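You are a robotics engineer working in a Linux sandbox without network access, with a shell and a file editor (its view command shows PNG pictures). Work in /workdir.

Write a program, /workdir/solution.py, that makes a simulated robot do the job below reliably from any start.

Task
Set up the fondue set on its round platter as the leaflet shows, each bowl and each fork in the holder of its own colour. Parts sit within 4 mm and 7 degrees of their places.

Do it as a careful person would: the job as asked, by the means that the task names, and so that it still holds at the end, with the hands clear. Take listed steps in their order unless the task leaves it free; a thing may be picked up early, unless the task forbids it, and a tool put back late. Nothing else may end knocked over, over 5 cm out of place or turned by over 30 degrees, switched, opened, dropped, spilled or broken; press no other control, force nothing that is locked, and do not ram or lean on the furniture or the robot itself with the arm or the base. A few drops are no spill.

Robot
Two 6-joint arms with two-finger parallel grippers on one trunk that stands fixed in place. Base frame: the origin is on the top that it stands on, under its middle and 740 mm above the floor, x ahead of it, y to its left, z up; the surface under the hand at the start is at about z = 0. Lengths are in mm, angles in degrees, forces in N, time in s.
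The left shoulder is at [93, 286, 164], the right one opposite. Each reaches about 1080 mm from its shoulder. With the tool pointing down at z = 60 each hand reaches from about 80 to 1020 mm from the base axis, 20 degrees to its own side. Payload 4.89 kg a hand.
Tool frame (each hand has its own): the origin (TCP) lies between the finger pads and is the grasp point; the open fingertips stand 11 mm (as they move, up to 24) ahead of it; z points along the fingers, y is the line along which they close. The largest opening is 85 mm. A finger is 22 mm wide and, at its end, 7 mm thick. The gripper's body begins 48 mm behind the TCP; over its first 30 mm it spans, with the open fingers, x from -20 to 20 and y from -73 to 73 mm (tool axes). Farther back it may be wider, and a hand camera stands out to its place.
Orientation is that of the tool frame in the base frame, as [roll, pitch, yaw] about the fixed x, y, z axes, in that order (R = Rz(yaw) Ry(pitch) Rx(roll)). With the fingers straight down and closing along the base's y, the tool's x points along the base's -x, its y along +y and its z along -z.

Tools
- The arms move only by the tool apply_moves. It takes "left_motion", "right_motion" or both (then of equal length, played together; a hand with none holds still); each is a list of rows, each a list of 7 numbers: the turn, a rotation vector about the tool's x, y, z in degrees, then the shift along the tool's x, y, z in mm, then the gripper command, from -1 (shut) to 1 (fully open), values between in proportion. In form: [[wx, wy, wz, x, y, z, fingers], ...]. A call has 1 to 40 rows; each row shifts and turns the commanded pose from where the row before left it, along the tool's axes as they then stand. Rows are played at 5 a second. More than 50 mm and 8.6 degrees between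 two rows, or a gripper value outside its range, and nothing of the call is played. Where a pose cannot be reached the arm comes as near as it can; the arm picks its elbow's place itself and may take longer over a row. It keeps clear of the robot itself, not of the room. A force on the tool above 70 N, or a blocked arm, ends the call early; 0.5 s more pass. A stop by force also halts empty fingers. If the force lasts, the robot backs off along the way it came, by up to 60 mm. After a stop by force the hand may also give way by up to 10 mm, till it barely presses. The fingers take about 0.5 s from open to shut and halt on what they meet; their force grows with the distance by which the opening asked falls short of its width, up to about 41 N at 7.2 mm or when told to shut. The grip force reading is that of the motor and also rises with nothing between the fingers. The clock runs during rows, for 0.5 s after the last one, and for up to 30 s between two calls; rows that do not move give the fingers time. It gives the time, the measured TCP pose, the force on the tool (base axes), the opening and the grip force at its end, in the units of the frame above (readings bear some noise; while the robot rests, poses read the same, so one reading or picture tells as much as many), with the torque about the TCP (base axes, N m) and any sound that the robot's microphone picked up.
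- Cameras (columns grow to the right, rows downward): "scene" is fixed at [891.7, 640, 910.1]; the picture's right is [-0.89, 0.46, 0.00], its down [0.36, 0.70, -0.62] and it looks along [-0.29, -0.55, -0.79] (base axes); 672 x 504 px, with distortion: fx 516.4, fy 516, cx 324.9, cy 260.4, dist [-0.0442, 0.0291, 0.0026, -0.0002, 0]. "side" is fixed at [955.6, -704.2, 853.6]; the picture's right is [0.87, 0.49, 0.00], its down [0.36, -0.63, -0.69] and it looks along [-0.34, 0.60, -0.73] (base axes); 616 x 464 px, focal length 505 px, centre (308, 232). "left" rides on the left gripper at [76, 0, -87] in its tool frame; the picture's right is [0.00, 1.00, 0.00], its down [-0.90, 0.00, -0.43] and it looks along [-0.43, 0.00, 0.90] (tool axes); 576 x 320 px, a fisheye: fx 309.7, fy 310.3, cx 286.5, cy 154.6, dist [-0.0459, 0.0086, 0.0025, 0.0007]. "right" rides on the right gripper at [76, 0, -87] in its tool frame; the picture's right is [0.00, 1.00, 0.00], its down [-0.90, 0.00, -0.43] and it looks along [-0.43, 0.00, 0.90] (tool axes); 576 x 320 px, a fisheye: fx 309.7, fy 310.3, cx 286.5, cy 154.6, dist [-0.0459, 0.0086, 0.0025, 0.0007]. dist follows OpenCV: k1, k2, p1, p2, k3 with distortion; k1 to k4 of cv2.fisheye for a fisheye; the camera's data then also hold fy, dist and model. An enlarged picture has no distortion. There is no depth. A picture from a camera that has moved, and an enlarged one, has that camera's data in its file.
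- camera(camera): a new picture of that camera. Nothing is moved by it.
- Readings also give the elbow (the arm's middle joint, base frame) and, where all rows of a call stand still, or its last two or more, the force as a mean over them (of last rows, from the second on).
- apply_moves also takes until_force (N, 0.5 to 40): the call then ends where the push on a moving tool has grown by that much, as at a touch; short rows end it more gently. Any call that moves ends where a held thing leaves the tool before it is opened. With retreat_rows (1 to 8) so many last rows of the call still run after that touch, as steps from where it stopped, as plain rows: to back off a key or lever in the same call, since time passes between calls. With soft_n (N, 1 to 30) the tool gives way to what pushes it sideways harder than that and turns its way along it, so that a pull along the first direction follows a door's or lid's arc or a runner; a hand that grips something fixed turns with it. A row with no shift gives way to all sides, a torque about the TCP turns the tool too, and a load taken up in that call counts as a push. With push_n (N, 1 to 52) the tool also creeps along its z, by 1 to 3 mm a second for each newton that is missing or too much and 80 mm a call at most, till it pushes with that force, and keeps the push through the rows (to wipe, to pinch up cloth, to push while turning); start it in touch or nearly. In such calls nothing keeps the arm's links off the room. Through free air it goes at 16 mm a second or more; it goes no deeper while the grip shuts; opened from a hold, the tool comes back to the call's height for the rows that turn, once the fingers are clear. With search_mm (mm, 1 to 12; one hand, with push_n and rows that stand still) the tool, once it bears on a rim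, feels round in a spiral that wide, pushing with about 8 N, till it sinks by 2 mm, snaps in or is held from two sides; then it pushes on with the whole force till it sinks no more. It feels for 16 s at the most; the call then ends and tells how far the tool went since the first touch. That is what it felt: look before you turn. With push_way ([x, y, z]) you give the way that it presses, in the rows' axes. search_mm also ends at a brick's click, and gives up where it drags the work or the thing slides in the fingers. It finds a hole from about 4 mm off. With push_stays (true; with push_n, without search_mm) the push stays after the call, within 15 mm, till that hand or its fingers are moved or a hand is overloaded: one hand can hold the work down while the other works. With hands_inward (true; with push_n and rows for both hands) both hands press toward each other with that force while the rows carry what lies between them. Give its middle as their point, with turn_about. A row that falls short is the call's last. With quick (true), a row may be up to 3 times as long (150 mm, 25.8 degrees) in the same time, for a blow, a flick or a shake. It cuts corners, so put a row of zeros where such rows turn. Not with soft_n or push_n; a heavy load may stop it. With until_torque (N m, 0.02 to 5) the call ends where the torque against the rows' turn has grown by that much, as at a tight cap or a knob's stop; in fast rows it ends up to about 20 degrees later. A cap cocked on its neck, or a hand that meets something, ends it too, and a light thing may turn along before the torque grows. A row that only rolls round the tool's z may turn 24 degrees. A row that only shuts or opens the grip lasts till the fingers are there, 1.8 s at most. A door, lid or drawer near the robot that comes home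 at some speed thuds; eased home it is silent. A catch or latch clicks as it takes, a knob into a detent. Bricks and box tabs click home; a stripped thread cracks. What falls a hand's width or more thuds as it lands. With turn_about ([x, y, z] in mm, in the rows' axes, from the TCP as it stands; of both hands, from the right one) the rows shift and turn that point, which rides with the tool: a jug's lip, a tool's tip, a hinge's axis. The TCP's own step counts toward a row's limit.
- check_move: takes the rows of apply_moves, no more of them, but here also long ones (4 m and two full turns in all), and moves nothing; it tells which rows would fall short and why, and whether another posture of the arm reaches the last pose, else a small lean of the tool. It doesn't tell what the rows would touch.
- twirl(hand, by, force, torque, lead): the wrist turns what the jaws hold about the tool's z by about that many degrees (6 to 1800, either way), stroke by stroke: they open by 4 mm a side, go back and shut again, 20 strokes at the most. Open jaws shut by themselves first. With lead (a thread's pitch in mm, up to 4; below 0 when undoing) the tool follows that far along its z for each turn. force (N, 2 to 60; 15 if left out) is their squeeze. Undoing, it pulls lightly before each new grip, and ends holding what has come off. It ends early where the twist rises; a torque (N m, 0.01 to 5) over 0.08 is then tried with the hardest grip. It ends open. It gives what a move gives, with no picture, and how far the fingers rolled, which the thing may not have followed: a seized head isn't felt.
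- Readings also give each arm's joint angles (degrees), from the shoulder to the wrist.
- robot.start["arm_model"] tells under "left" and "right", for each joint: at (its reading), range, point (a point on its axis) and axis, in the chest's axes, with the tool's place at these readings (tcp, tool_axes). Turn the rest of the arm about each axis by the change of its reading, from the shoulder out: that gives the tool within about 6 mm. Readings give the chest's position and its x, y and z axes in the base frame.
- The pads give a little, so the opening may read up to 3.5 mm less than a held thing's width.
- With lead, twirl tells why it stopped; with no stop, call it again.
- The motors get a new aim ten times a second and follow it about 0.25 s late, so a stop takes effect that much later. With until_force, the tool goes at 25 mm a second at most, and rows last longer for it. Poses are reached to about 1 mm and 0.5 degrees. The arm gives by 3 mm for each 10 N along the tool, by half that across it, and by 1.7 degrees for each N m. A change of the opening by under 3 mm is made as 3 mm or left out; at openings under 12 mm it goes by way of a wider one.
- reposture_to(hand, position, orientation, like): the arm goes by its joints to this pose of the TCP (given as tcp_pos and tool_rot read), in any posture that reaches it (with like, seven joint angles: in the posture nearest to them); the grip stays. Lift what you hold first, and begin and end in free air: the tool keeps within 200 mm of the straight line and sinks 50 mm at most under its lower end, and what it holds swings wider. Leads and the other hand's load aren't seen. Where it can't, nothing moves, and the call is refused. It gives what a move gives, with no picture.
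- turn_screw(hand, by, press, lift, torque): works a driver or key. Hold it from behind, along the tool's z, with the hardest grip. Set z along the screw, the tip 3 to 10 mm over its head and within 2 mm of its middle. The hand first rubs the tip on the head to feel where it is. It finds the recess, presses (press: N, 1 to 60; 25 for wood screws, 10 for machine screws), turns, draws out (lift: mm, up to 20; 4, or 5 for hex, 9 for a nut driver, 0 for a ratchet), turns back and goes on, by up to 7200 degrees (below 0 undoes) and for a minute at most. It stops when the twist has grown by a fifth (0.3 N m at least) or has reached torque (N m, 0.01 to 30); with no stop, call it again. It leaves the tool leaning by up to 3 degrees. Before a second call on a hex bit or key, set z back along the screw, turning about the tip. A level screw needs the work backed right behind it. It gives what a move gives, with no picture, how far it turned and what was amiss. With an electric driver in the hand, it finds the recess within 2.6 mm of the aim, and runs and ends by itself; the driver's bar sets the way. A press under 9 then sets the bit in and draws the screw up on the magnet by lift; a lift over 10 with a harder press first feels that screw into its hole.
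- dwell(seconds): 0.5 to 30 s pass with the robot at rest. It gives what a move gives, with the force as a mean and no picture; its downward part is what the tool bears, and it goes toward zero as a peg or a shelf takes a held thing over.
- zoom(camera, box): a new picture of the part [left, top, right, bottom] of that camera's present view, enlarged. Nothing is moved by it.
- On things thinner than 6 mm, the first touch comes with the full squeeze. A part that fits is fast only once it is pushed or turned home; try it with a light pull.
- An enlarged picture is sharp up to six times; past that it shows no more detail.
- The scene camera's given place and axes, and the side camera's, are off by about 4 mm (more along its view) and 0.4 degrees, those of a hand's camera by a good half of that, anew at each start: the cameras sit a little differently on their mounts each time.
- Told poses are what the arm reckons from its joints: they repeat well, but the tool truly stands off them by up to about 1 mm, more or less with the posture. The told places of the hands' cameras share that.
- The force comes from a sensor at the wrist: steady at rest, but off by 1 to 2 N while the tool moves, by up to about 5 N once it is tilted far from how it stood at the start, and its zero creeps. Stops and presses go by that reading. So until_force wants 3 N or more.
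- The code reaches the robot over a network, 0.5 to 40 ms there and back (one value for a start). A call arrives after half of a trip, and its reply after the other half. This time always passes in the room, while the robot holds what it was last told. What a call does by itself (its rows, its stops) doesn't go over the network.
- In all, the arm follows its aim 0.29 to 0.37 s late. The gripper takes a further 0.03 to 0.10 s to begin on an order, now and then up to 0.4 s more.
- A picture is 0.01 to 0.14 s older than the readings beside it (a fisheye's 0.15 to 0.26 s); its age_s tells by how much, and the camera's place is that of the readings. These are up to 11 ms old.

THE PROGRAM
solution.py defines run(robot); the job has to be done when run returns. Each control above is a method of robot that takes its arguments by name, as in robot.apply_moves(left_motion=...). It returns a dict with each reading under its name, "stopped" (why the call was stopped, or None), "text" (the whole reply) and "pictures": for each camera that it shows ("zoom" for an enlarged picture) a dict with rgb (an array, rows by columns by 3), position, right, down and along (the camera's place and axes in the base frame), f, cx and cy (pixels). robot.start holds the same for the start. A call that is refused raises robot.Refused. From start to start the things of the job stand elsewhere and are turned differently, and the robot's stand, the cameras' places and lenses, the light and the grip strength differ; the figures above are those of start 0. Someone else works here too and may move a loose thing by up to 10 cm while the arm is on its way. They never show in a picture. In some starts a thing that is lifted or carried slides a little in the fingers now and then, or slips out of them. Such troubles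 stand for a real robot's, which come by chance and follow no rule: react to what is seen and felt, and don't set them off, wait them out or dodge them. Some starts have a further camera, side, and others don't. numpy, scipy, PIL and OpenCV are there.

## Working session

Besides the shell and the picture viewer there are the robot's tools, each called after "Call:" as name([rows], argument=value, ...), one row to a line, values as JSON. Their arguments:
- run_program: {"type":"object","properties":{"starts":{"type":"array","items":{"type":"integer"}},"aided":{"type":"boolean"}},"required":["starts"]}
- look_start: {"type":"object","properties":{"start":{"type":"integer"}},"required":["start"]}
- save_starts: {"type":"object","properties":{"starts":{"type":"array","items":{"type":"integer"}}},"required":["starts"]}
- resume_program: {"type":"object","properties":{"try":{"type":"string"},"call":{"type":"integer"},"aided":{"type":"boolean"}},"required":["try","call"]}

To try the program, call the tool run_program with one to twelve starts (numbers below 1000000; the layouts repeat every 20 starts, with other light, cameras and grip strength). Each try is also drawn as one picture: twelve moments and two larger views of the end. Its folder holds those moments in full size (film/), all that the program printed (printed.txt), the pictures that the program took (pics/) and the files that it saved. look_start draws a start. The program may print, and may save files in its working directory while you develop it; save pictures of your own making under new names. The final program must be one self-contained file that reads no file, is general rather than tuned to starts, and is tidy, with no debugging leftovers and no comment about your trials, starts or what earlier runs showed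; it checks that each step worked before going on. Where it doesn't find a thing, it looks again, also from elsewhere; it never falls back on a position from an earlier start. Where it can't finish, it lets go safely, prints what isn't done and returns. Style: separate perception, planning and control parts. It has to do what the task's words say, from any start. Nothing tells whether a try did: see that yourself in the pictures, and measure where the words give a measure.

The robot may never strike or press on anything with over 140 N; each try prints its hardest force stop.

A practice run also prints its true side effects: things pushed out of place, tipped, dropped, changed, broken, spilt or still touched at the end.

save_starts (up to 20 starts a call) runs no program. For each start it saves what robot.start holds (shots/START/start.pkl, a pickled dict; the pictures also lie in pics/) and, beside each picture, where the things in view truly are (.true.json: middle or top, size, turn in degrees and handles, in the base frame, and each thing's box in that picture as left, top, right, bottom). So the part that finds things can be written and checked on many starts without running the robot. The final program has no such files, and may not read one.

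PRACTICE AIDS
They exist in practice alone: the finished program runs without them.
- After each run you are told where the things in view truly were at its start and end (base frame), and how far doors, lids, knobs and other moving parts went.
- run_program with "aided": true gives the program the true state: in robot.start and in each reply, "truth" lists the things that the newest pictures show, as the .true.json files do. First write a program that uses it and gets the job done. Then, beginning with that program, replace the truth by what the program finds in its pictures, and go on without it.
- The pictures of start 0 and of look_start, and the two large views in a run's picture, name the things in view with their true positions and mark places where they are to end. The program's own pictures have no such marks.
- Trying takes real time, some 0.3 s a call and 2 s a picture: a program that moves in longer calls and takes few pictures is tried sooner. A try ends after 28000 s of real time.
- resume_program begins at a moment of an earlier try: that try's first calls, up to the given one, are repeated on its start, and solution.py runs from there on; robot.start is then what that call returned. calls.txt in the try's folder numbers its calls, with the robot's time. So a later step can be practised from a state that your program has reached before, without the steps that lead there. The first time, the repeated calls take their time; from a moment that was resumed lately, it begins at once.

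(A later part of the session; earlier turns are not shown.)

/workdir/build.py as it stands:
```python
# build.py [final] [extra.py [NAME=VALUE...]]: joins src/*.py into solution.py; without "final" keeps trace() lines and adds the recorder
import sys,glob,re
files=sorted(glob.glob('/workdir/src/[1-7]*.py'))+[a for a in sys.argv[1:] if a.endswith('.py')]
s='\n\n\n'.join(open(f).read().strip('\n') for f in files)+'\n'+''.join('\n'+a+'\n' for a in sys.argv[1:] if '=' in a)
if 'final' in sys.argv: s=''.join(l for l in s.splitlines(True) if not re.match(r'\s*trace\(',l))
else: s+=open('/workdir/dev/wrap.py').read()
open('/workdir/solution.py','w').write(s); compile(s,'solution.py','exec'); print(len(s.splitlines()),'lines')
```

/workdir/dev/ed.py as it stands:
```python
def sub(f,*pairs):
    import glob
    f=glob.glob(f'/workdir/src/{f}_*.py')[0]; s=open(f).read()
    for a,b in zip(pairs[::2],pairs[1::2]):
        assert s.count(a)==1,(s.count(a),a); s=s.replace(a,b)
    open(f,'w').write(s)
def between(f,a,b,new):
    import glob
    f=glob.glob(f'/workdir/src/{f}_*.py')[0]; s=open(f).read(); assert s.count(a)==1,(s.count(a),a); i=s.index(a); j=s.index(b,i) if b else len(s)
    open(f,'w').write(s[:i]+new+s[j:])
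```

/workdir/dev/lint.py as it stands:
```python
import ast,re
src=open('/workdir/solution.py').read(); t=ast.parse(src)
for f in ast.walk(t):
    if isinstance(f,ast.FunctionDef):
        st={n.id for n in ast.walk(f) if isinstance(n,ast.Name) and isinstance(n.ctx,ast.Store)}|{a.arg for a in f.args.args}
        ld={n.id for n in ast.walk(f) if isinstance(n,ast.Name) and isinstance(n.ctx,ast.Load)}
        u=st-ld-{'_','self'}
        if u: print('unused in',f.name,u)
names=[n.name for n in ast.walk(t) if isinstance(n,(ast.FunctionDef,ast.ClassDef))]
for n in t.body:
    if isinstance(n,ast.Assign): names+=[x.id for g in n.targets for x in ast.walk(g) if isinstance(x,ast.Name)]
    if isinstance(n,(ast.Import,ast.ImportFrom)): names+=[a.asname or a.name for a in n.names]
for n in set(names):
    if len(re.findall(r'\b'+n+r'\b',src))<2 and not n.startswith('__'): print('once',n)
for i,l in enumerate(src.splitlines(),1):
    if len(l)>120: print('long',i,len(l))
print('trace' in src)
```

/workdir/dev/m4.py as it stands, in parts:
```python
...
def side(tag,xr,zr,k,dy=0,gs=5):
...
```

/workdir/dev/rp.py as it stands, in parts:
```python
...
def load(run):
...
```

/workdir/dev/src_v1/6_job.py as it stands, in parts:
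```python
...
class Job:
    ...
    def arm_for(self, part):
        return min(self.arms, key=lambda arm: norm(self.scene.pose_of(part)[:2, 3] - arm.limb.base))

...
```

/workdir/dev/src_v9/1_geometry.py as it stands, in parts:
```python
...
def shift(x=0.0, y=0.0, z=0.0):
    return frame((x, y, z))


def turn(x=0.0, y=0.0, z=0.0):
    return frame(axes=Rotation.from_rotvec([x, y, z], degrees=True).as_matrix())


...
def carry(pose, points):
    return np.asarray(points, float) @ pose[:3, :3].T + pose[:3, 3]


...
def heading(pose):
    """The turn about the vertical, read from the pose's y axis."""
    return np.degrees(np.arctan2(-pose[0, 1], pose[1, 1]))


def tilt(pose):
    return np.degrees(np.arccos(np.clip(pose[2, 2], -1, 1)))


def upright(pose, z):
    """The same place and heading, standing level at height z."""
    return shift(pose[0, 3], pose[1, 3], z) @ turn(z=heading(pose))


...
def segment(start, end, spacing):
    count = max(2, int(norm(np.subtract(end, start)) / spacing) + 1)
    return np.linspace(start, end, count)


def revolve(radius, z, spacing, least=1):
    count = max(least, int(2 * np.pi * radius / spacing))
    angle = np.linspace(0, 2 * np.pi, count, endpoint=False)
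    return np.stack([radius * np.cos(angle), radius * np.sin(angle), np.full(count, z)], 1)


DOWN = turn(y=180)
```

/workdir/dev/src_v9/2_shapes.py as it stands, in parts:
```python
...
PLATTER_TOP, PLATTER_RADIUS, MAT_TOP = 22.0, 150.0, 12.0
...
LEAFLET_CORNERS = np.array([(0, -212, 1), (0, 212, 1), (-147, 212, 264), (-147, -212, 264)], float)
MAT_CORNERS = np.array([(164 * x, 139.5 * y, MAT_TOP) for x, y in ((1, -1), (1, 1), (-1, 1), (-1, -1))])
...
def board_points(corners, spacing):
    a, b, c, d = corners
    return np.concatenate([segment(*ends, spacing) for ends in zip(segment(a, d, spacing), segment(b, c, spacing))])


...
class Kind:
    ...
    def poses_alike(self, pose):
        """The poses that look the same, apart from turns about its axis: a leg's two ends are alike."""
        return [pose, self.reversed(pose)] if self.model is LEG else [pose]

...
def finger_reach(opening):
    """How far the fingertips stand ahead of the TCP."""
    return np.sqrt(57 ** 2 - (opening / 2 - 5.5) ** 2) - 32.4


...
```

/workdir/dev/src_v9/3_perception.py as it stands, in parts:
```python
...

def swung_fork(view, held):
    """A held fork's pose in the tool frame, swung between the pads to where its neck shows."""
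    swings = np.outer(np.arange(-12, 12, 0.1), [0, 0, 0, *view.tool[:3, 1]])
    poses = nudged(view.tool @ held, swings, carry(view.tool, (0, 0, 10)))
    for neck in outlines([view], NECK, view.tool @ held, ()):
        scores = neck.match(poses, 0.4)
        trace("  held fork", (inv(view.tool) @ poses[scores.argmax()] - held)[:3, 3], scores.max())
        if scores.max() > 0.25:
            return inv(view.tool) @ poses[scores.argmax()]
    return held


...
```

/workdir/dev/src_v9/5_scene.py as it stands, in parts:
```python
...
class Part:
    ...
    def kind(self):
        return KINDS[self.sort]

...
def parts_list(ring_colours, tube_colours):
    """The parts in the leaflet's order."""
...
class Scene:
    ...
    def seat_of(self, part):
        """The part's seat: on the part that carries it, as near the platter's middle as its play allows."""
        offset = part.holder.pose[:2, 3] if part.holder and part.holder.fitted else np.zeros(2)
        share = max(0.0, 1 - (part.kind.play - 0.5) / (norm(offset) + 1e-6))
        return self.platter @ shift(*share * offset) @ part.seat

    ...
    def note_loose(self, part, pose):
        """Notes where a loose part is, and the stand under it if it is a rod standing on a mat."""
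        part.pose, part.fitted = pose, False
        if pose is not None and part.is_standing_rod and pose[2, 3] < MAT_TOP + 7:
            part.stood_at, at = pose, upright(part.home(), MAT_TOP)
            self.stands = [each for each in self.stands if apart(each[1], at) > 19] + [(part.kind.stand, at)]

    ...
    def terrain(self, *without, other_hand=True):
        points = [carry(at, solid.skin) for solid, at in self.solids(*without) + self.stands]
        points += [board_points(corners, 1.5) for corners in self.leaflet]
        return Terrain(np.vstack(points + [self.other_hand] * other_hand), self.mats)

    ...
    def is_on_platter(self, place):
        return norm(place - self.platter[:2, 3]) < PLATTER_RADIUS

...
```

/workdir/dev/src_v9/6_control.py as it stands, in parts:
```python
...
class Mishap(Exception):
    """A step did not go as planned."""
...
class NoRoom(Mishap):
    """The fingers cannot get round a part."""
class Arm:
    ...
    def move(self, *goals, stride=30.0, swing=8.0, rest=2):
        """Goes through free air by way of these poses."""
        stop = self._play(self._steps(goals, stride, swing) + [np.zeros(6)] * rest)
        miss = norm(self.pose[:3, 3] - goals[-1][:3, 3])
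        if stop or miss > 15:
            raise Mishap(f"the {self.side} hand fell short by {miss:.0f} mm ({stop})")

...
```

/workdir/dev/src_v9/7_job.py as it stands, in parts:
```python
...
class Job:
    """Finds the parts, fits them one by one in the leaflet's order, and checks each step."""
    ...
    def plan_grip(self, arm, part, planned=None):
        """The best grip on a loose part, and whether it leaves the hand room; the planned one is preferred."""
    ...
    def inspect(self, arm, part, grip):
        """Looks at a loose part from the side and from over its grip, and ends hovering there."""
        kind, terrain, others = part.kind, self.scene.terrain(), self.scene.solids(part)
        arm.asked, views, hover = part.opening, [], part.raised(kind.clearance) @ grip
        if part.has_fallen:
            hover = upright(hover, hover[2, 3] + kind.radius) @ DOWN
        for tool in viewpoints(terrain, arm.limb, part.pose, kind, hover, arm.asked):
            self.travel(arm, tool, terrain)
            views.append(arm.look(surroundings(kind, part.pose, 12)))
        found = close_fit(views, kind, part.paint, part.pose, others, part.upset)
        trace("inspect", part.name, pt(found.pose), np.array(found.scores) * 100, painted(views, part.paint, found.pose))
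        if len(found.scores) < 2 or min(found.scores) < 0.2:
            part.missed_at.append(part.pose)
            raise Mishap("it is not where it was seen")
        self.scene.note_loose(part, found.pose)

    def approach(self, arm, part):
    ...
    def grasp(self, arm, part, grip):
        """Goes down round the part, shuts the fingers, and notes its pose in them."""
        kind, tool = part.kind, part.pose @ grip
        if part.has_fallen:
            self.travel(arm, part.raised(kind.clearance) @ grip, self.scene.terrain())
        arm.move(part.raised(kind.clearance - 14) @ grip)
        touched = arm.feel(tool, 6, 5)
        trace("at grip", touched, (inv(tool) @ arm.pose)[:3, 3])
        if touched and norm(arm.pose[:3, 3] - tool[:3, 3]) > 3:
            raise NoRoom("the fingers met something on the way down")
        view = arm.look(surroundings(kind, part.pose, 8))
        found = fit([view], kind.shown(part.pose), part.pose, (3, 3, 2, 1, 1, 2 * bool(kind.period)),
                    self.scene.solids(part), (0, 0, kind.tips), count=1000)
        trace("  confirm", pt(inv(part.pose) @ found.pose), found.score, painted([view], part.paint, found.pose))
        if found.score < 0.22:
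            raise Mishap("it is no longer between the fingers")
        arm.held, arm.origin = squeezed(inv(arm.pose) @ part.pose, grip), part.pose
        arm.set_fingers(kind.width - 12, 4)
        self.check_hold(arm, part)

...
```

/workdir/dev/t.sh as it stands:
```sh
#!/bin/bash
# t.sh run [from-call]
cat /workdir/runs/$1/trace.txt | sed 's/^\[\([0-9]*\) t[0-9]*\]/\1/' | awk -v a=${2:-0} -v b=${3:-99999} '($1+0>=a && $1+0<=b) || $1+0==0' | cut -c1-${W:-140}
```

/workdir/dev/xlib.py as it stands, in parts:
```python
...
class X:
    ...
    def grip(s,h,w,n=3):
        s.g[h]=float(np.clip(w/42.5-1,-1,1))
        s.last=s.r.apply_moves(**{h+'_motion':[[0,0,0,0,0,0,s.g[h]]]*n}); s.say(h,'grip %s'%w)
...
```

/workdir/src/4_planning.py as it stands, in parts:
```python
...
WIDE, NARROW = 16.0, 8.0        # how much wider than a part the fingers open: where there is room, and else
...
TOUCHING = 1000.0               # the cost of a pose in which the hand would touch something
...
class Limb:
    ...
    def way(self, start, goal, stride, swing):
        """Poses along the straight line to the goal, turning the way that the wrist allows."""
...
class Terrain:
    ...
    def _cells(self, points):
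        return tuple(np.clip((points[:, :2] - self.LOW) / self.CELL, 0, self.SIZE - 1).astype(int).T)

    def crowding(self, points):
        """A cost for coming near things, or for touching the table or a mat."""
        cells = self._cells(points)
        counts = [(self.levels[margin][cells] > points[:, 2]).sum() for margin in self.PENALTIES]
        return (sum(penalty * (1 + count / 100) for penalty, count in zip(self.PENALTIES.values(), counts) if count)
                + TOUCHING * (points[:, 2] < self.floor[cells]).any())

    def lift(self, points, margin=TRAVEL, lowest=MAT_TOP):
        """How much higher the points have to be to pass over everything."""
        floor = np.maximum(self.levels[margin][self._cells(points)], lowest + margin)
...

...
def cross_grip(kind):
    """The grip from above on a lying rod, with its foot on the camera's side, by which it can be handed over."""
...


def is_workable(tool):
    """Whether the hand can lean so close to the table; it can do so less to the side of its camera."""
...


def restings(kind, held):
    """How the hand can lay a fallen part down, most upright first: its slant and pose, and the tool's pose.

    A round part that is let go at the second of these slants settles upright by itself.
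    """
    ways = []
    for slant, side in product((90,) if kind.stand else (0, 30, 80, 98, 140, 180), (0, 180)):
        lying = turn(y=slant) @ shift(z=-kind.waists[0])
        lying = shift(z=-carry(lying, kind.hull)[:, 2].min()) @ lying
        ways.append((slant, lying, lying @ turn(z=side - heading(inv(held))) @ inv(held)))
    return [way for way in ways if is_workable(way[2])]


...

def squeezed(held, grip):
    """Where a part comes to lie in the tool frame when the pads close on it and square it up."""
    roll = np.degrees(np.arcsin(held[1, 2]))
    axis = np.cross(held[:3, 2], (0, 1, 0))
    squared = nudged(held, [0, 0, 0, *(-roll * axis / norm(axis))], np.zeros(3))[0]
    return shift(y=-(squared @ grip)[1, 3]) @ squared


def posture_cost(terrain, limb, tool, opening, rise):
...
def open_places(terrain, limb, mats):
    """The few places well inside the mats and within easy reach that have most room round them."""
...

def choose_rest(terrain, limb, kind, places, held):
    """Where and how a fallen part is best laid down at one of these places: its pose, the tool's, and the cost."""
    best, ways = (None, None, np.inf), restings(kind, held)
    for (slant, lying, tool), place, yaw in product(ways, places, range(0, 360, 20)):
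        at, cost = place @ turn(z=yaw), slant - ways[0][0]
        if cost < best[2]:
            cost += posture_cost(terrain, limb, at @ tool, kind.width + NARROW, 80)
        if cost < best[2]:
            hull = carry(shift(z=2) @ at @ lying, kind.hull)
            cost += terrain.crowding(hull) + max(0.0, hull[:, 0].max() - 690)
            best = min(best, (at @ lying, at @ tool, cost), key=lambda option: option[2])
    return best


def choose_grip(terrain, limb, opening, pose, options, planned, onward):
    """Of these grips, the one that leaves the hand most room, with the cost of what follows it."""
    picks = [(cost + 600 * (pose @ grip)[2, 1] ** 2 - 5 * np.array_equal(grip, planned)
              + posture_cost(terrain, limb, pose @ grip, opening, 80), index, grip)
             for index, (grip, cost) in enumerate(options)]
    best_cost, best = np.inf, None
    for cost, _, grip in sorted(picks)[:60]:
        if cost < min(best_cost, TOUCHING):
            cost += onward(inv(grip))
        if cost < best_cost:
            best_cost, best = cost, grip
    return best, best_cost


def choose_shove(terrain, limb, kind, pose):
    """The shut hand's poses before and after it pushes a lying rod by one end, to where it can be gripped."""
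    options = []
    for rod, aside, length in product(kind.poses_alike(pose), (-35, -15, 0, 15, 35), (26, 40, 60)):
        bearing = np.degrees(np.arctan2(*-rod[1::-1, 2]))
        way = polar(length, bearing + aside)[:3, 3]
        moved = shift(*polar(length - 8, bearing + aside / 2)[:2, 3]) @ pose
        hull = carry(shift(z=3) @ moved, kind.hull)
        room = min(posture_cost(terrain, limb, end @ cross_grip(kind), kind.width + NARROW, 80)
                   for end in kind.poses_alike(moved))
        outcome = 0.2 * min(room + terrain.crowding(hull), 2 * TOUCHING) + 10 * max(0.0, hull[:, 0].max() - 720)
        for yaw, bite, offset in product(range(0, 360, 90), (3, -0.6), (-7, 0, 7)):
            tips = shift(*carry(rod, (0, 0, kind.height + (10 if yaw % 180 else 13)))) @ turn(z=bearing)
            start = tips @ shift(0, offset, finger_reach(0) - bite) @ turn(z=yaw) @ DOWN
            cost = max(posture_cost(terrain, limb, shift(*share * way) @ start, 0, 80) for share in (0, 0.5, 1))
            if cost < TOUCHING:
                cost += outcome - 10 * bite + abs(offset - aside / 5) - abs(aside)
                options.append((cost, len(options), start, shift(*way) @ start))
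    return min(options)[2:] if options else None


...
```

```bash
cd /workdir && grep -h -m3 board runs/053_start41[34]/trace.txt; python3 - <<'E'
exec(open('/workdir/dev/ed.py').read())
between(4,'def choose_rest(','def choose_grip(','''def cross_cost(terrain, limb, kind, pose):
    """The cost of the cross grip on a rod that lies in this pose."""
    return min(posture_cost(terrain, limb, end @ cross_grip(kind), kind.width + NARROW, 80)
               for end in kind.poses_alike(pose))


def choose_rest(terrain, limb, kind, places, held):
    """Where and how a fallen part is best laid down at one of these places: its pose, the tool's, and the cost.

    A rod has to be turned so that the wrist can then take it by the cross grip.
    """
    best, ways = (None, None, np.inf), restings(kind, held)
    for (slant, lying, tool), place, yaw in product(ways, places, range(0, 360, 20)):
        at, cost = place @ turn(z=yaw), slant - ways[0][0]
        if cost < best[2]:
            cost += posture_cost(terrain, limb, at @ tool, kind.width + NARROW, 80)
        if cost < best[2] and kind.stand:
            cost += cross_cost(terrain, limb, kind, at @ lying)
        if cost < best[2]:
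            hull = carry(shift(z=2) @ at @ lying, kind.hull)
            cost += terrain.crowding(hull) + max(0.0, hull[:, 0].max() - 690)
            best = min(best, (at @ lying, at @ tool, cost), key=lambda option: option[2])
    return best


''')
sub(4,'''        room = min(posture_cost(terrain, limb, end @ cross_grip(kind), kind.width + NARROW, 80)
                   for end in kind.poses_alike(moved))
        outcome = 0.2 * min(room + terrain.crowding(hull), 2 * TOUCHING) + 10 * max(0.0, hull[:, 0].max() - 720)
''','''        room = cross_cost(terrain, limb, kind, moved) + terrain.crowding(hull)
        outcome = 0.2 * min(room, 2 * TOUCHING) + 10 * max(0.0, hull[:, 0].max() - 720)
''')
E
cat > dev/loopsim.py <<'E'
# loopsim.py SORT N SEED: follows the recovery plans for rods lying at random places
exec(open('/workdir/dev/rp.py').read())
sort,N=sys.argv[1],int(sys.argv[2]); rng=np.random.default_rng(int(sys.argv[3])); trace=lambda *a:None
box=eval(sys.argv[4]) if len(sys.argv)>4 else (220,730,-520,560)
class R: start=pickle.load(open('/workdir/shots/0/start.pkl','rb'))
job=Job(R); sc=job.scene; sc.platter=shift(530,5)
sc.parts=parts_list(['red','yellow','green','blue','purple'],['green','blue','purple','red','yellow'])
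sc.parts[-5:]=sorted(sc.parts[-5:],key=lambda p:sc.seat_of(p)[1,3])
sc.leaflet=[carry(shift(354.6,-196.2)@turn(z=1.6),LEAFLET_CORNERS)]
sc.mats=[carry(shift(563,y),MAT_CORNERS) for y in (318,-308)]
for a in job.arms: a.limb.obstacle=board_points(sc.leaflet[0],15)
X=dict(yellow=542.5,green=694.6,purple=657,blue=581,red=619.6)
done=14 if sort=='fork' else 3
for p in sc.parts[:done]: p.pose,p.fitted=p.seat,True
for p in sc.parts[14:]: sc.note_loose(p,shift(X[p.colour],442,11.6)@turn(y=5))
if sort=='leg':
    for p,at in zip(sc.parts[3:14],[(680,292,13),(680,338,13),(680,384,13),(633,-255,12),(507,214,12),(597,340,12),(680,214,12),(593,214,12),(420,214,12),(475,-365,12),(465,355,12)]): sc.note_loose(p,shift(*at))
part=sc.parts[done]; k=part.kind; ter=sc.terrain(part); mid=k.waists[0]
def floor(p): return 22 if sc.is_on_platter(p[:2]) else 12 if ter.floor[ter._cells(p[None])][0]>5 else 0
res=Counter(); n=0
while n<N:
    c=np.array([rng.uniform(*box[:2]),rng.uniform(*box[2:]),0]); h=rng.uniform(0,360)
    T=shift(*c[:2],floor(c)+k.radius)@turn(z=h)@turn(y=90)@shift(z=-mid); p=carry(T,k.hull)
    if (ter.levels[1][ter._cells(p)]-1.6>p[:,2]).any() or len({floor(q) for q in p[p[:,0].argsort()[::len(p)//12]] if True})>1 and floor(c)<12 and (ter.floor[ter._cells(p)]>p[:,2]+4).mean()>0.3: continue
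    n+=1; story=[]; part.pose=T; t0=time.time()
    for step in range(4):
        arm=job.arm_for(part) if hasattr(job,'arm_for') else min(job.arms,key=lambda arm:norm(carry(part.pose,(0,0,k.tips))[:2]-arm.limb.base))
        try: g,room=job.plan_grip(arm,part)
        except Mishap: story.append(arm.side[0]+':REACH'); break
        if not room: story.append(arm.side[0]+(':shove' if choose_shove(ter,arm.limb,k,part.pose) else ':WEDGED')); break
        if np.array_equal(g,cross_grip(k)): story.append(arm.side[0]+':cross'); break
        pose,tool,cost=choose_rest(ter,arm.limb,k,open_places(ter,arm.limb,sc.mats),inv(g))
        story.append(arm.side[0]+':lay(%d t%d)'%(cost,tilt(part.pose@g@DOWN))); part.pose=pose
    res[' '.join(s.split('(')[0][2:] for s in story)]+=1
    if story[-1][2:]!='cross' or len(story)>2 or '-v' in sys.argv: print(c[:2].round(),int(h),story,round(time.time()-t0,1),flush=True)
print(res)
E
(timeout 500 python3 dev/loopsim.py fork 70 0 > /tmp/a.txt &  timeout 500 python3 dev/loopsim.py fork 60 1 "(220,480,120,520)" > /tmp/b.txt; wait); cat /tmp/a.txt /tmp/b.txt
```

```text
[54 t90]   board (549.8 -310.4 -0.0 h-0.0 t0.0) 0.6
[54 t90]   board (549.9 318.8 -0.0 h-0.1 t0.0) 0.49
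[54 t90]   board (360.6 -216.5 0.0 h-0.1 t0.0) 0.41
[64 t109]   board (549.9 -310.0 -0.0 h0.0 t0.0) 0.58
[64 t109]   board (550.3 319.9 -0.0 h0.1 t0.0) 0.49
[64 t109]   board (361.3 -217.0 0.0 h-0.1 t0.0) 0.45
[427. 463.] 15 ['l:shove'] 1.2
[554. 467.] 23 ['l:WEDGED'] 1.5
[384. 340.] 81 ['l:WEDGED'] 1.4
Counter({'cross': 40, 'lay cross': 27, 'WEDGED': 2, 'shove': 1})
Counter({'lay cross': 40, 'cross': 20})
```

```bash
cd /workdir && python3 - <<'E'
exec(open('/workdir/dev/ed.py').read())
sub(3,'def swung_fork(','''def grounded(kind, pose):
    """The same pose; but a rod that lies about level on the table, a mat or the platter is set flat on it."""
    if kind.stand and abs(tilt(pose) - 90) < 5:
        waist = pose @ shift(z=kind.waists[0])
        for z in np.add((0, MAT_TOP, PLATTER_TOP), kind.radius):
            if abs(waist[2, 3] - z) < 4:
                return upright(waist, z) @ turn(y=90) @ shift(z=-kind.waists[0])
    return pose


def swung_fork(''')
sub(7,'''            raise Mishap("it is not where it was seen")
        self.scene.note_loose(part, found.pose)
''','''            raise Mishap("it is not where it was seen")
        self.scene.note_loose(part, grounded(kind, found.pose))
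''','''        if touched and norm(arm.pose[:3, 3] - tool[:3, 3]) > 3:
            raise NoRoom("the fingers met something on the way down")
''','''        if touched:
            if norm(arm.pose[:3, 3] - tool[:3, 3]) > 3:
                raise NoRoom("the fingers met something on the way down")
            arm.move(shift(z=1.5) @ arm.pose)
''')
E
cat >> dev/res.py <<'E'
_prepare = prepare
def prepare(robot):
    job = _prepare(robot)
    for p in job.scene.parts:
        if p.name in globals().get('LOOSE', ()): p.pose, p.fitted = None, False
    return job
E
python3 build.py dev/res.py RUN=None DONE=19 "PL=(530,5,0)" "LOOSE=['yellow fork']" "UPSET=['yellow fork']"
```

```text
2186 lines
```

Call:
resume_program(try="054_start511", call=715)

```text
start 511: the program ran to its end; ended at 2135 s after 309 calls; force stops 0; side effects: none; picture: runs/057_start511/film.png
truly, at the start (base frame, mm): fondue platter middle [530.0, 5.0, 41.0], turned 90.0 degrees; burner cup middle [423.0, -208.0, 29.0], turned 90.0 degrees; fuel gel tin middle [510.0, -205.0, 23.0], turned 90.0 degrees; burner crown middle [727.0, -457.0, 15.0], turned -89.0 degrees; trivet leg middle [680.0, 292.0, 59.0], turned 90.0 degrees; trivet leg middle [680.0, 338.0, 59.0], turned 90.0 degrees; trivet leg middle [680.0, 384.0, 59.0], turned 90.0 degrees; trivet ring middle [633.0, -255.0, 17.0], turned 90.0 degrees; fondue pan middle [535.0, -448.0, 48.0], turned 82.0 degrees; splash guard middle [465.0, 355.0, 25.0], turned 90.0 degrees; sauce bowl middle [507.0, 214.0, 30.0], turned 90.0 degrees; fondue fork middle [629.0, 442.0, 119.0], turned 90.0 degrees; sauce bowl middle [612.0, 354.0, 30.0], turned 58.0 degrees; fondue fork middle [553.0, 442.0, 119.0], turned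 90.0 degrees; sauce bowl middle [680.0, 214.0, 30.0], turned 90.0 degrees; fondue fork middle [705.0, 442.0, 119.0], turned 90.0 degrees
truly, at the end (base frame, mm): fondue platter middle [530.0, 5.0, 41.0], turned 90.0 degrees; burner cup middle [530.0, 4.0, 39.0], turned 136.0 degrees; burner crown middle [530.0, 4.0, 58.0], turned 18.0 degrees; trivet leg middle [462.0, 5.0, 69.0], turned 105.0 degrees; trivet leg middle [564.0, -54.0, 69.0], turned -15.0 degrees; trivet leg middle [564.0, 64.0, 69.0], turned -75.0 degrees; trivet ring middle [528.0, 5.0, 109.0], turned 89.0 degrees; fondue pan middle [529.0, 4.0, 144.0], turned 92.0 degrees; splash guard middle [529.0, 5.0, 186.0], turned 59.0 degrees; sauce bowl middle [412.0, 4.0, 40.0], turned -60.0 degrees; fondue fork middle [421.0, -74.0, 129.0], turned 36.0 degrees; sauce bowl middle [493.0, -107.0, 40.0], turned -19.0 degrees; fondue fork middle [574.0, -119.0, 130.0], turned -119.0 degrees; sauce bowl middle [626.0, -65.0, 40.0], turned 70.0 degrees; fondue fork middle [660.0, 10.0, 130.0], turned 60.0 degrees; sauce bowl middle [626.0, 74.0, 40.0], turned 72.0 degrees
yellow fork: the left hand fell short by 119 mm (stopped in row 10 (left hand): the held thing left the tool; the commanded pose is now the measured one)
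yellow fork: there is no room to lay it down
yellow fork: it does not sit in its place
The fondue set is complete.
calls 309 sim 2134.9 cpu 260
```

```bash
cd /workdir; W=170 dev/t.sh 057_start511 | grep -v -E "there\?|board|stock"
```

```text
32   spot yellow fork 2 (583.0 252.7 17.0 h159.6 t90.6) 0.34 0.75
32   spot yellow fork 2 (583.3 252.5 17.2 h159.6 t90.6) 0.34 0.76
34 grip yellow fork (441.6 305.1 36.2 h-20.4 t0.6) 87.13
38 inspect yellow fork (584.5 259.7 29.8 h161.3 t93.3) [36.7 28.7] 0.63
38 grip yellow fork (441.7 308.0 39.0 h-18.7 t0.0) 82.13
41 at grip False [-0.2  0.2 -0.2]
42   confirm (0.4 -1.3 0.7 h-0.0 t0.0) 0.32 0.61
45 lifted 12.5
45 lay down (567.9 180.2 18.5 h80.0 t90.0) (594.0 328.7 39.2 h-100.0 t0.1) 1.12
46 MISHAP yellow fork the left hand fell short by 119 mm (stopped in row 10 (left hand): the held thing left the tool; the commanded pose is now the measured one)
77   spot yellow fork 2 (598.3 218.2 6.6 h142.3 t87.0) 0.28 0.71
77   spot yellow fork 3 (594.6 217.6 -6.8 h141.1 t80.6) 0.28 0.75
79 grip yellow fork (437.9 344.1 43.2 h-38.9 t0.6) 83.27
83 inspect yellow fork (597.3 216.5 14.7 h141.0 t88.1) [42.5 47.9] 0.67
83 grip yellow fork (480.0 311.5 39.0 h-39.0 t0.0) 87.17
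87 inspect yellow fork (596.9 220.8 30.6 h141.9 t92.9) [41.2 32.8] 0.31
87 grip yellow fork (477.5 314.4 39.4 h-38.1 t2.9) 83.22
90 at grip False [-0.1  0.4  0.9]
91   confirm (0.6 -0.2 0.2 h-0.0 t0.1) 0.38 0.21
94 lifted 12.5
94 MISHAP yellow fork there is no room to lay it down
127   spot yellow fork 2 (598.2 221.5 22.2 h141.9 t92.0) 0.31 0.47
127   spot yellow fork 3 (597.0 221.8 -3.9 h143.2 t83.5) 0.29 0.76
129 grip yellow fork (433.9 343.8 35.6 h-36.8 t3.5) 83.35
133 inspect yellow fork (597.0 218.9 22.9 h141.7 t90.4) [38.8 42.3] 0.58
133 grip yellow fork (478.5 312.5 39.0 h-38.3 t0.0) 87.16
137 inspect yellow fork (598.2 221.5 29.8 h142.6 t92.9) [39.6 32.2] 0.3
137 grip yellow fork (478.3 313.0 39.0 h-37.4 t0.0) 82.16
140 at grip False [ 0.4  0.3 -0.7]
141   confirm (-0.6 -0.3 0.1 h0.0 t0.1) 0.29 0.38
144 lifted 12.5
144 lay down (620.3 477.7 18.5 h-100.0 t90.0) (593.9 328.6 39.7 h80.0 t0.4) 1.13
146     laid [ 0.4 -0.5 19.4]
176   spot yellow fork 2 (621.6 477.9 18.6 h-100.0 t90.6) 0.24 0.92
176   spot yellow fork 2 (622.1 478.0 14.8 h-100.0 t89.6) 0.25 0.9
176   spot yellow fork 3 (621.4 465.3 101.1 h-100.9 t112.0) 0.32 0.98
178 grip yellow fork (593.8 320.2 63.5 h-100.9 t22.0) 0.6
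182 inspect yellow fork (619.1 465.7 100.6 h-100.3 t112.0) [48.5 47.5] 0.96
182 grip yellow fork (593.1 320.4 62.9 h-100.3 t22.0) -4.37
185 at grip False [-0.1  0.2  0.4]
186   confirm (0.4 -0.1 0.0 h-0.3 t0.1) 0.38 0.36
189 lifted 12.0
190 presented (536.6 46.7 219.3 h-37.7 t0.0) [520.9  59.  370.4]
190 grip yellow fork (534.9 44.5 416.2 h52.3 t10.0) 4.75
194 inspect yellow fork (539.2 41.2 221.3 h-37.7 t0.3) [43.8 44.6] 0.99
194 grip yellow fork (538.0 39.7 418.1 h52.3 t9.7) -0.67
196 at grip False [-0.6  0.2  0. ]
197   confirm (0.3 0.5 -0.1 h-0.0 t0.1) 0.31 0.97
201 seat (566.0 -117.3 218.9 h33.0 t10.1) 0.0
204   platter (529.3 2.8 1.4 h0.1 t0.0) [35.1 38.3]
207     gap True [-0.5 -1.   0.3]
211     walls [-1.5  2.7 -0.1] [-1.  -0.1 -0.8] [-0.4  0.9 -2.7] [ 0.3 -0.1 -0.1] 12.5
218   platter (529.7 2.4 1.1 h0.1 t0.0) [32.9 29.4]
218   verify (-1.8 1.4 0.2 h-0.2 t6.7) 0.48 0.97
218 MISHAP yellow fork it does not sit in its place
251   spot yellow fork 1 (568.3 -113.4 23.3 h-72.2 t6.8) 0.43 0.97
251   spot yellow fork 1 (568.4 -113.5 23.1 h-72.2 t6.8) 0.44 0.97
251 grip yellow fork (566.2 -136.7 218.3 h77.9 t6.8) 0.28
255 inspect yellow fork (571.0 -115.0 21.9 h-72.2 t6.3) [54.2 54.8] 0.96
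255 grip yellow fork (568.9 -136.6 217.3 h77.9 t6.3) -4.74
257 at grip False [ 0.   0.2 -0.3]
258   confirm (0.3 -0.4 0.3 h-0.0 t0.3) 0.43 0.91
260 lifted 12.5
260 seat (567.8 -116.2 220.0 h33.0 t0.2) 0.0
263   platter (529.4 2.5 1.0 h0.1 t0.0) [28.8 34.6]
266     gap True [ 0.3 -0.1 -0.9]
270     walls [-0.7  2.2 -0.7] [-0.9 -0.2 -0. ] [-0.4  0.4 -1.5] [-0.1 -0.2  0. ] 12.5
277   platter (529.8 2.9 0.9 h0.2 t0.0) [33.  26.4]
277   verify (-0.4 0.4 0.0 h0.0 t3.5) 0.5 0.96
```

```bash
cd /workdir && python3 - <<'E'
exec(open('/workdir/dev/ed.py').read())
sub(3,'if abs(waist[2, 3] - z) < 4:','if abs(waist[2, 3] - z) < 5:')
between(4,'def restings(','def squeezed(','''def fingertips(kind):
    """The outer corners of the fingertips, in the tool frame, as they stand round a part."""
    return [(x, y * (kind.width / 2 + 7.5), finger_reach(kind.width)) for x, y in product((-11, 11), (-1, 1))]


def restings(kind, held):
    """How the hand can lay a fallen part down, most upright first: its slant and pose, and the tool's pose.

    A round part that is let go at the second of these slants settles upright by itself.
    """
    ways = []
    for slant, side in product((90,) if kind.stand else (0, 30, 80, 98, 140, 180), (0, 180)):
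        lying = turn(y=slant) @ shift(z=-kind.waists[0])
        tool = lying @ turn(z=side - heading(inv(held))) @ inv(held)
        up = shift(z=-min(carry(lying, kind.hull)[:, 2].min(), carry(tool, fingertips(kind))[:, 2].min() - 1))
        ways.append((slant, up @ lying, up @ tool))
    return [way for way in ways if is_workable(way[2])]


def loose_grips(kind, pose):
    """Grips at any lean across a fallen part, the fingertips above what it lies on; dearer if they right it less."""
    reach, floor, deepest = finger_reach(kind.width), carry(pose, kind.hull)[:, 2].min(), min(8, kind.radius - 2)
    options = []
    for spot, lean, waist in product(kind.spots, range(-180, 180, 10), kind.waists):
        aim = turn(z=spot) @ shift(z=waist) @ DOWN @ turn(y=lean)
        if is_workable(pose @ aim) and (ways := restings(kind, inv(aim))):
            lean_of = tilt(pose @ aim @ DOWN)
            bites = [(aim @ shift(aside, 0, bite - reach), ways[0][0] + (lean_of / 12) ** 2 + 2 * abs(aside) - bite)
                     for aside, bite in ((0, deepest), (0, 4), (-6, 4), (6, 4), (-9, 3), (9, 3))]
            options += [bite for bite in bites if carry(pose @ bite[0], fingertips(kind))[:, 2].min() > floor + 1][:1]
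    return options


''')
E
sed -n '/^def lay_down/,/let_go/p' src/7_job.py; (timeout 500 python3 dev/loopsim.py fork 25 2 "(220,480,120,520)" > /tmp/a.txt &  timeout 500 python3 dev/loopsim.py leg 25 1 "(300,730,-100,520)" > /tmp/b.txt; wait); cat /tmp/a.txt /tmp/b.txt
```

```text
[391. 345.] 54 ['l:WEDGED'] 1.3
Counter({'lay cross': 17, 'cross': 7, 'WEDGED': 1})
[708.  93.] 152 ['l:shove'] 5.1
[312. 367.] 193 ['l:WEDGED'] 4.1
[634. 280.] 330 ['l:shove'] 3.9
[317. 228.] 165 ['l:shove'] 5.8
[327. 298.] 306 ['l:WEDGED'] 3.8
[364. 408.] 245 ['l:shove'] 7.7
[311. 318.] 330 ['l:shove'] 6.3
[597.  11.] 142 ['l:shove'] 3.4
[346. 293.] 136 ['l:shove'] 5.3
[718. 380.] 284 ['l:shove'] 4.3
[332. 497.] 194 ['l:WEDGED'] 5.5
[366. 216.] 51 ['l:shove'] 3.7
[663. 482.] 8 ['l:shove'] 2.8
Counter({'cross': 12, 'shove': 10, 'WEDGED': 3})
```

```bash
cd /workdir && sed "s#exec(open('/workdir/dev/rp.py').read())#exec(open('/workdir/dev/rp.py').read().replace('/workdir/src/','/workdir/dev/src_v9/'))#" dev/loopsim.py > /tmp/old.py && (timeout 500 python3 /tmp/old.py leg 25 1 "(300,730,-100,520)" > /tmp/a.txt & timeout 500 python3 dev/loopsim.py leg 25 2 "(480,730,-100,400)" > /tmp/b.txt; wait); cat /tmp/a.txt /tmp/b.txt
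```

```text
[708.  93.] 152 ['l:lay(67 t0)', 'l:lay(67 t0)', 'l:lay(67 t0)', 'l:lay(67 t0)'] 4.9
[312. 367.] 193 ['l:lay(68 t9)', 'l:lay(67 t0)', 'l:lay(67 t0)', 'l:lay(67 t0)'] 4.9
[634. 280.] 330 ['l:lay(92 t9)', 'l:lay(68 t9)', 'l:lay(67 t0)', 'l:lay(67 t0)'] 4.1
[317. 228.] 165 ['l:lay(67 t0)', 'l:lay(67 t0)', 'l:lay(67 t0)', 'l:lay(67 t0)'] 5.2
[327. 298.] 306 ['l:lay(27 t10)', 'l:lay(27 t10)', 'l:lay(27 t10)', 'l:lay(27 t10)'] 4.6
[364. 408.] 245 ['l:lay(68 t9)', 'l:lay(67 t0)', 'l:lay(67 t0)', 'l:lay(67 t0)'] 7.1
[311. 318.] 330 ['l:lay(27 t10)', 'l:lay(27 t10)', 'l:lay(27 t10)', 'l:lay(27 t10)'] 4.1
[597.  11.] 142 ['l:lay(67 t0)', 'l:lay(67 t0)', 'l:lay(67 t0)', 'l:lay(67 t0)'] 4.1
[346. 293.] 136 ['l:lay(68 t10)', 'l:lay(67 t0)', 'l:lay(67 t0)', 'l:lay(67 t0)'] 4.7
[718. 380.] 284 ['l:lay(27 t10)', 'l:lay(27 t10)', 'l:lay(27 t10)', 'l:lay(27 t10)'] 3.8
[332. 497.] 194 ['l:lay(68 t10)', 'l:lay(67 t0)', 'l:lay(67 t0)', 'l:lay(67 t0)'] 5.2
[366. 216.] 51 ['l:lay(68 t9)', 'l:lay(67 t0)', 'l:lay(67 t0)', 'l:lay(67 t0)'] 3.0
[663. 482.] 8 ['l:lay(58 t29)', 'l:lay(27 t10)', 'l:lay(27 t10)', 'l:lay(27 t10)'] 2.2
Counter({'lay lay lay lay': 13, 'cross': 12})
[635. 152.] 337 ['l:shove'] 8.0
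[554. 364.] 282 ['l:shove'] 2.6
[653. 346.] 86 ['l:shove'] 2.5
[703. 378.] 61 ['l:WEDGED'] 2.2
[727. 382.] 355 ['l:shove'] 5.4
[645. 366.] 127 ['l:WEDGED'] 1.7
[585.  34.] 264 ['l:shove'] 3.2
[689.  74.] 304 ['l:shove'] 2.9
Counter({'cross': 16, 'shove': 6, 'WEDGED': 2, 'lay cross': 1})
```

```bash
cd /workdir && for r in runs/053_start4* runs/043_start30[468]; do grep -h -E "inspect (blue bowl|purple bowl|guard|yellow bowl)" $r/trace.txt | awk '{print $4,$5,$6,$7,$8}' | tr '\n' ';'; echo; done; grep -n "open_places" src/*.py
```

```text
yellow bowl (613.3 351.2 12.0;blue bowl (419.8 214.1 12.0;purple bowl (592.6 214.3 12.0;guard (465.3 355.4 12.0 h0.0;
yellow bowl (597.0 339.4 12.0;blue bowl (323.8 170.8 0.0;purple bowl (592.9 213.5 12.0;guard (466.1 354.7 12.0 h0.0;
yellow bowl (585.7 378.9 12.0;blue bowl (339.4 203.9 0.0;purple bowl (593.5 213.7 12.0;guard (466.4 354.4 12.0 h0.0;
yellow bowl (616.4 385.5 12.0;blue bowl (328.9 194.0 0.0;purple bowl (594.0 214.2 12.0;guard (494.2 336.6 12.0 h0.0;
yellow bowl (559.7 316.0 12.0;blue bowl (321.6 182.0 0.0;purple bowl (592.6 214.1 12.0;guard (439.5 365.4 12.0 h0.0;
yellow bowl (614.8 337.3 12.0;blue bowl (326.9 155.2 0.0;purple bowl (592.8 214.4 12.0;guard (465.7 355.3 12.0 h0.0;
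yellow bowl (592.2 333.9 12.0;blue bowl (420.3 213.8 12.0;purple bowl (593.3 213.9 12.0;guard (465.8 355.3 12.0 h0.0;
src/4_planning.py:280:def open_places(terrain, limb, mats):
src/7_job.py:187:            places, ends = open_places(source, limb, scene.mats), kind.poses_alike(seen) if kind.stand else []
src/7_job.py:281:        places = open_places(terrain, arm.limb, self.scene.mats)
```

```bash
cd /workdir && python3 - <<'E'
exec(open('/workdir/dev/ed.py').read())
between(4,'def open_places(','def cross_cost(','''def open_places(terrain, limb, mats):
    """The few places within easy reach that have most room round them: well inside a mat, or else beside it."""
    funnel = np.vstack([revolve(r, 0.6 * r, 12) for r in range(20, 200, 20)])
    points = []
    for mat in mats:
        first, second = mat[np.argsort(np.abs(mat[:, 1]))[2:]]
        points += [*board_points((2 * mat + mat.mean(0)) / 3, 20),
                   *segment(first, second, 10) + (0, 65 * np.sign(first[1]), -MAT_TOP)]
    near = [shift(*point) for point in points if 300 < norm(point[:2] - limb.base) < 560]
    near.sort(key=lambda flat: terrain.lift(carry(flat, funnel), 8, 0) - flat[2, 3])
    return near[:18:3]


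''')
E
sed -i 's/for y in (318,-308)\]/for y in (320,-310)]/; s/shift(563,y)/shift(550,y)/; s/^res=Counter(); n=0/res=Counter(); n=0; funnel = np.vstack([revolve(r, 0.6 * r, 12) for r in range(20, 200, 20)]); print([(*map(int,p[:3,3]),int(ter.lift(carry(p,funnel),8,0))) for p in open_places(ter,job.arms[0].limb,sc.mats)])/' dev/loopsim.py
(timeout 500 python3 dev/loopsim.py fork 12 2 "(220,480,120,520)" > /tmp/a.txt &  timeout 500 python3 dev/loopsim.py leg 25 2 "(480,730,-100,400)" > /tmp/b.txt; wait); cat /tmp/a.txt /tmp/b.txt
```

```text
[(462, 289, 12, 0), (406, 524, 0, 0), (416, 524, 0, 6), (440, 268, 12, 53), (484, 247, 12, 69), (506, 247, 12, 80)]
Counter({'lay cross': 10, 'cross': 2})
[(462, 268, 12, 19), (550, 227, 12, 31), (506, 227, 12, 31), (484, 247, 12, 31), (440, 227, 12, 31), (550, 247, 12, 111)]
[554. 364.] 282 ['l:shove'] 2.3
[653. 346.] 86 ['l:shove'] 1.9
[720. 255.] 265 ['l:shove'] 2.1
[703. 378.] 61 ['l:WEDGED'] 2.0
[645. 366.] 127 ['l:WEDGED'] 2.2
Counter({'cross': 16, 'lay cross': 4, 'shove': 3, 'WEDGED': 2})
```

```bash
cd /workdir && python3 - <<'E'
exec(open('/workdir/dev/ed.py').read())
sub(4,'def open_places(terrain, limb, mats):','def open_places(terrain, limb, kind, mats):',
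'''for r in range(20, 200, 20)])
    points = []''','''for r in range(20, 120 if kind.stand else 200, 20)])
    points = []''')
sub(7,'''            places, ends = open_places(source, limb, scene.mats), kind.poses_alike(seen) if kind.stand else []
''','''            places, ends = open_places(source, limb, kind, scene.mats), kind.poses_alike(seen) if kind.stand else []
''','open_places(terrain, arm.limb, self.scene.mats)','open_places(terrain, arm.limb, part.kind, self.scene.mats)')
E
sed -i 's/open_places(ter,job.arms\[0\].limb,/open_places(ter,job.arms[0].limb,k,/; s/open_places(ter,arm.limb,/open_places(ter,arm.limb,k,/; s/range(20, 200, 20)/range(20,120,20)/; s/story.append(arm.side\[0\]+.:lay(%d t%d).%(cost,tilt(part.pose@g@DOWN)))/story.append(arm.side[0]+":lay(%d t%d %s)"%(cost,tilt(part.pose@g@DOWN),pt(pose)))/' dev/loopsim.py
(timeout 500 python3 dev/loopsim.py fork 10 2 "(220,480,120,520)" -v > /tmp/a.txt &  timeout 500 python3 dev/loopsim.py leg 25 2 "(480,730,-100,400)" -v > /tmp/b.txt; wait); cat /tmp/a.txt; grep -v "\['.:cross'\]" /tmp/b.txt
```

```text
[(593, 268, 12, 0), (571, 247, 12, 0), (571, 309, 12, 0), (550, 289, 12, 0), (528, 268, 12, 0), (506, 247, 12, 0)]
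[288. 239.] 293 ['l:lay(0 t0 (364.4 299.3 18.4 h-20.0 t90.0))', 'l:cross'] 1.4
[244. 360.] 262 ['l:lay(0 t49 (364.4 299.3 18.4 h-20.0 t90.0))', 'l:cross'] 1.5
[391. 345.] 54 ['l:cross'] 0.5
[332. 388.] 152 ['l:lay(1 t19 (598.1 396.4 18.4 h-100.0 t90.0))', 'l:cross'] 1.5
[385. 507.] 245 ['l:cross'] 0.6
[353. 476.] 279 ['l:lay(0 t29 (364.4 299.3 18.4 h-20.0 t90.0))', 'l:cross'] 1.4
[303. 490.] 169 ['l:lay(1 t19 (598.1 396.4 18.4 h-100.0 t90.0))', 'l:cross'] 1.4
[400. 163.] 37 ['l:lay(0 t20 (364.4 299.3 18.4 h-20.0 t90.0))', 'l:cross'] 1.4
[272. 474.] 244 ['l:lay(0 t30 (364.4 299.3 18.4 h-20.0 t90.0))', 'l:cross'] 1.5
[441. 378.] 146 ['l:lay(1 t0 (598.1 396.4 18.4 h-100.0 t90.0))', 'l:cross'] 1.7
Counter({'lay cross': 8, 'cross': 2})
[(528, 289, 12, 7), (447, 524, 0, 0), (416, 524, 0, 0), (386, 524, 0, 0), (550, 289, 12, 19), (506, 289, 12, 19)]
[554. 364.] 282 ['l:shove'] 2.3
[653. 346.] 86 ['l:shove'] 2.3
[720. 255.] 265 ['l:shove'] 2.1
[703. 378.] 61 ['l:WEDGED'] 1.9
[727. 382.] 355 ['l:lay(0 t10 (365.3 517.0 7.0 h20.0 t90.0))', 'l:cross'] 1.6
[645. 366.] 127 ['l:WEDGED'] 2.3
[585.  34.] 264 ['l:lay(0 t9 (426.8 517.0 7.0 h20.0 t90.0))', 'l:cross'] 1.9
[689.  74.] 304 ['l:lay(0 t19 (365.3 517.0 7.0 h20.0 t90.0))', 'l:cross'] 1.7
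[590.  11.] 321 ['r:lay(0 t9 (489.4 -231.1 19.0 h40.0 t90.0))', 'r:cross'] 1.5
Counter({'cross': 16, 'lay cross': 4, 'shove': 3, 'WEDGED': 2})
```

```bash
cd /workdir && cp runs/053_start414/cal.pkl dev/cal_053_start414.pkl && cp runs/053_start400/cal.pkl dev/cal_053_start400.pkl && python3 build.py final && python3 dev/lint.py; python3 build.py dev/res.py dev/j7.py "RUN='053_start414'" DONE=14 "PL=(573,8,-2.2)" "CHANCE={'fork':1}" SEED=3 TRIES=5 SWEEPS=1 CPU=900
```

```text
2093 lines
False
2234 lines
```

Call:
resume_program(try="053_start414", call=346)

```text
start 414: the program ran to its end; ended at 1932 s after 572 calls; force stops 0; side effects: none; picture: runs/058_start414/film.png
truly, at the start (base frame, mm): fondue platter middle [573.0, 8.0, 41.0], turned 88.0 degrees; burner cup middle [423.0, -208.0, 29.0], turned 90.0 degrees; fuel gel tin middle [510.0, -205.0, 23.0], turned 90.0 degrees; burner crown middle [729.0, -386.0, 15.0], turned -104.0 degrees; trivet leg middle [680.0, 292.0, 59.0], turned 90.0 degrees; trivet leg middle [680.0, 338.0, 59.0], turned 90.0 degrees; trivet leg middle [680.0, 384.0, 59.0], turned 90.0 degrees; trivet ring middle [633.0, -255.0, 17.0], turned 90.0 degrees; fondue pan middle [475.0, -365.0, 48.0], turned 135.0 degrees; splash guard middle [465.0, 355.0, 25.0], turned 90.0 degrees; sauce bowl middle [507.0, 214.0, 30.0], turned 90.0 degrees; fondue fork middle [629.0, 442.0, 119.0], turned 90.0 degrees; sauce bowl middle [585.0, 379.0, 30.0], turned 103.0 degrees; fondue fork middle [553.0, 442.0, 119.0], turned 90.0 degrees; sauce bowl middle [680.0, 214.0, 30.0], turned 90.0 degrees; fondue fork middle [705.0, 442.0, 119.0], turned 90.0 degrees
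truly, at the end (base frame, mm): fondue platter middle [573.0, 8.0, 41.0], turned 88.0 degrees; burner cup middle [571.0, 8.0, 39.0], turned 105.0 degrees; fuel gel tin middle [570.0, 7.0, 37.0], turned 108.0 degrees; burner crown middle [571.0, 8.0, 58.0], turned -46.0 degrees; trivet leg middle [505.0, 11.0, 69.0], turned 105.0 degrees; trivet leg middle [604.0, -52.0, 69.0], turned -17.0 degrees; trivet leg middle [609.0, 65.0, 69.0], turned -77.0 degrees; trivet ring middle [571.0, 8.0, 109.0], turned 88.0 degrees; fondue pan middle [572.0, 8.0, 144.0], turned -92.0 degrees; splash guard middle [573.0, 10.0, 186.0], turned 58.0 degrees; sauce bowl middle [455.0, 12.0, 40.0], turned 118.0 degrees; fondue fork middle [465.0, -56.0, 130.0], turned 117.0 degrees; sauce bowl middle [532.0, -104.0, 40.0], turned 128.0 degrees; fondue fork middle [653.0, 57.0, 61.0], turned -124.0 degrees; sauce bowl middle [665.0, -65.0, 40.0], turned 67.0 degrees; fondue fork middle [596.0, 160.0, 6.0], turned -92.0 degrees
yellow fork: dropped
yellow fork: it was not found
yellow fork: it is not where it was seen
red fork: dropped
red fork: it does not sit in its place
green fork: dropped
green fork: it is wedged in
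purple fork: dropped
Traceback (most recent call last):
  File "solution.py", line 2228, in run
    try: _run(_REC[0])
         ~~~~^^^^^^^^^
  File "solution.py", line 2175, in run
    job.assemble()
    ~~~~~~~~~~~~^^
  File "solution.py", line 2093, in assemble
    self.install(part)
    ~~~~~~~~~~~~^^^^^^
  File "solution.py", line 2063, in install
    self.take_turn(arm)
    ~~~~~~~~~~~~~~^^^^^
  File "solution.py", line 1643, in take_turn
    self.park(self.other(arm))
    ~~~~~~~~~^^^^^^^^^^^^^^^^^
  File "solution.py", line 1638, in park
    self.rise(arm)
    ~~~~~~~~~^^^^^
  File "solution.py", line 1634, in rise
    arm.move(way_up(arm.limb, arm.pose, 330), rest=0)
    ~~~~~~~~^^^^^^^^^^^^^^^^^^^^^^^^^^^^^^^^^^^^^^^^^
  File "solution.py", line 1571, in move
    stop = self._play(self._steps(goals, stride, swing) + [np.zeros(6)] * rest)
  File "solution.py", line 1550, in _play
    self.reading = self.robot.apply_moves(**motion, **options)
                   ~~~~~~~~~~~~~~~~~~~~~~^^^^^^^^^^^^^^^^^^^^^
  File "solution.py", line 2215, in call
    if _time.process_time() - s.cpu > globals().get('CPU', 1500): raise KeyboardInterrupt
                                                                  ^^^^^^^^^^^^^^^^^^^^^^^
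KeyboardInterrupt
calls 572 sim 1932.3 cpu 941
```

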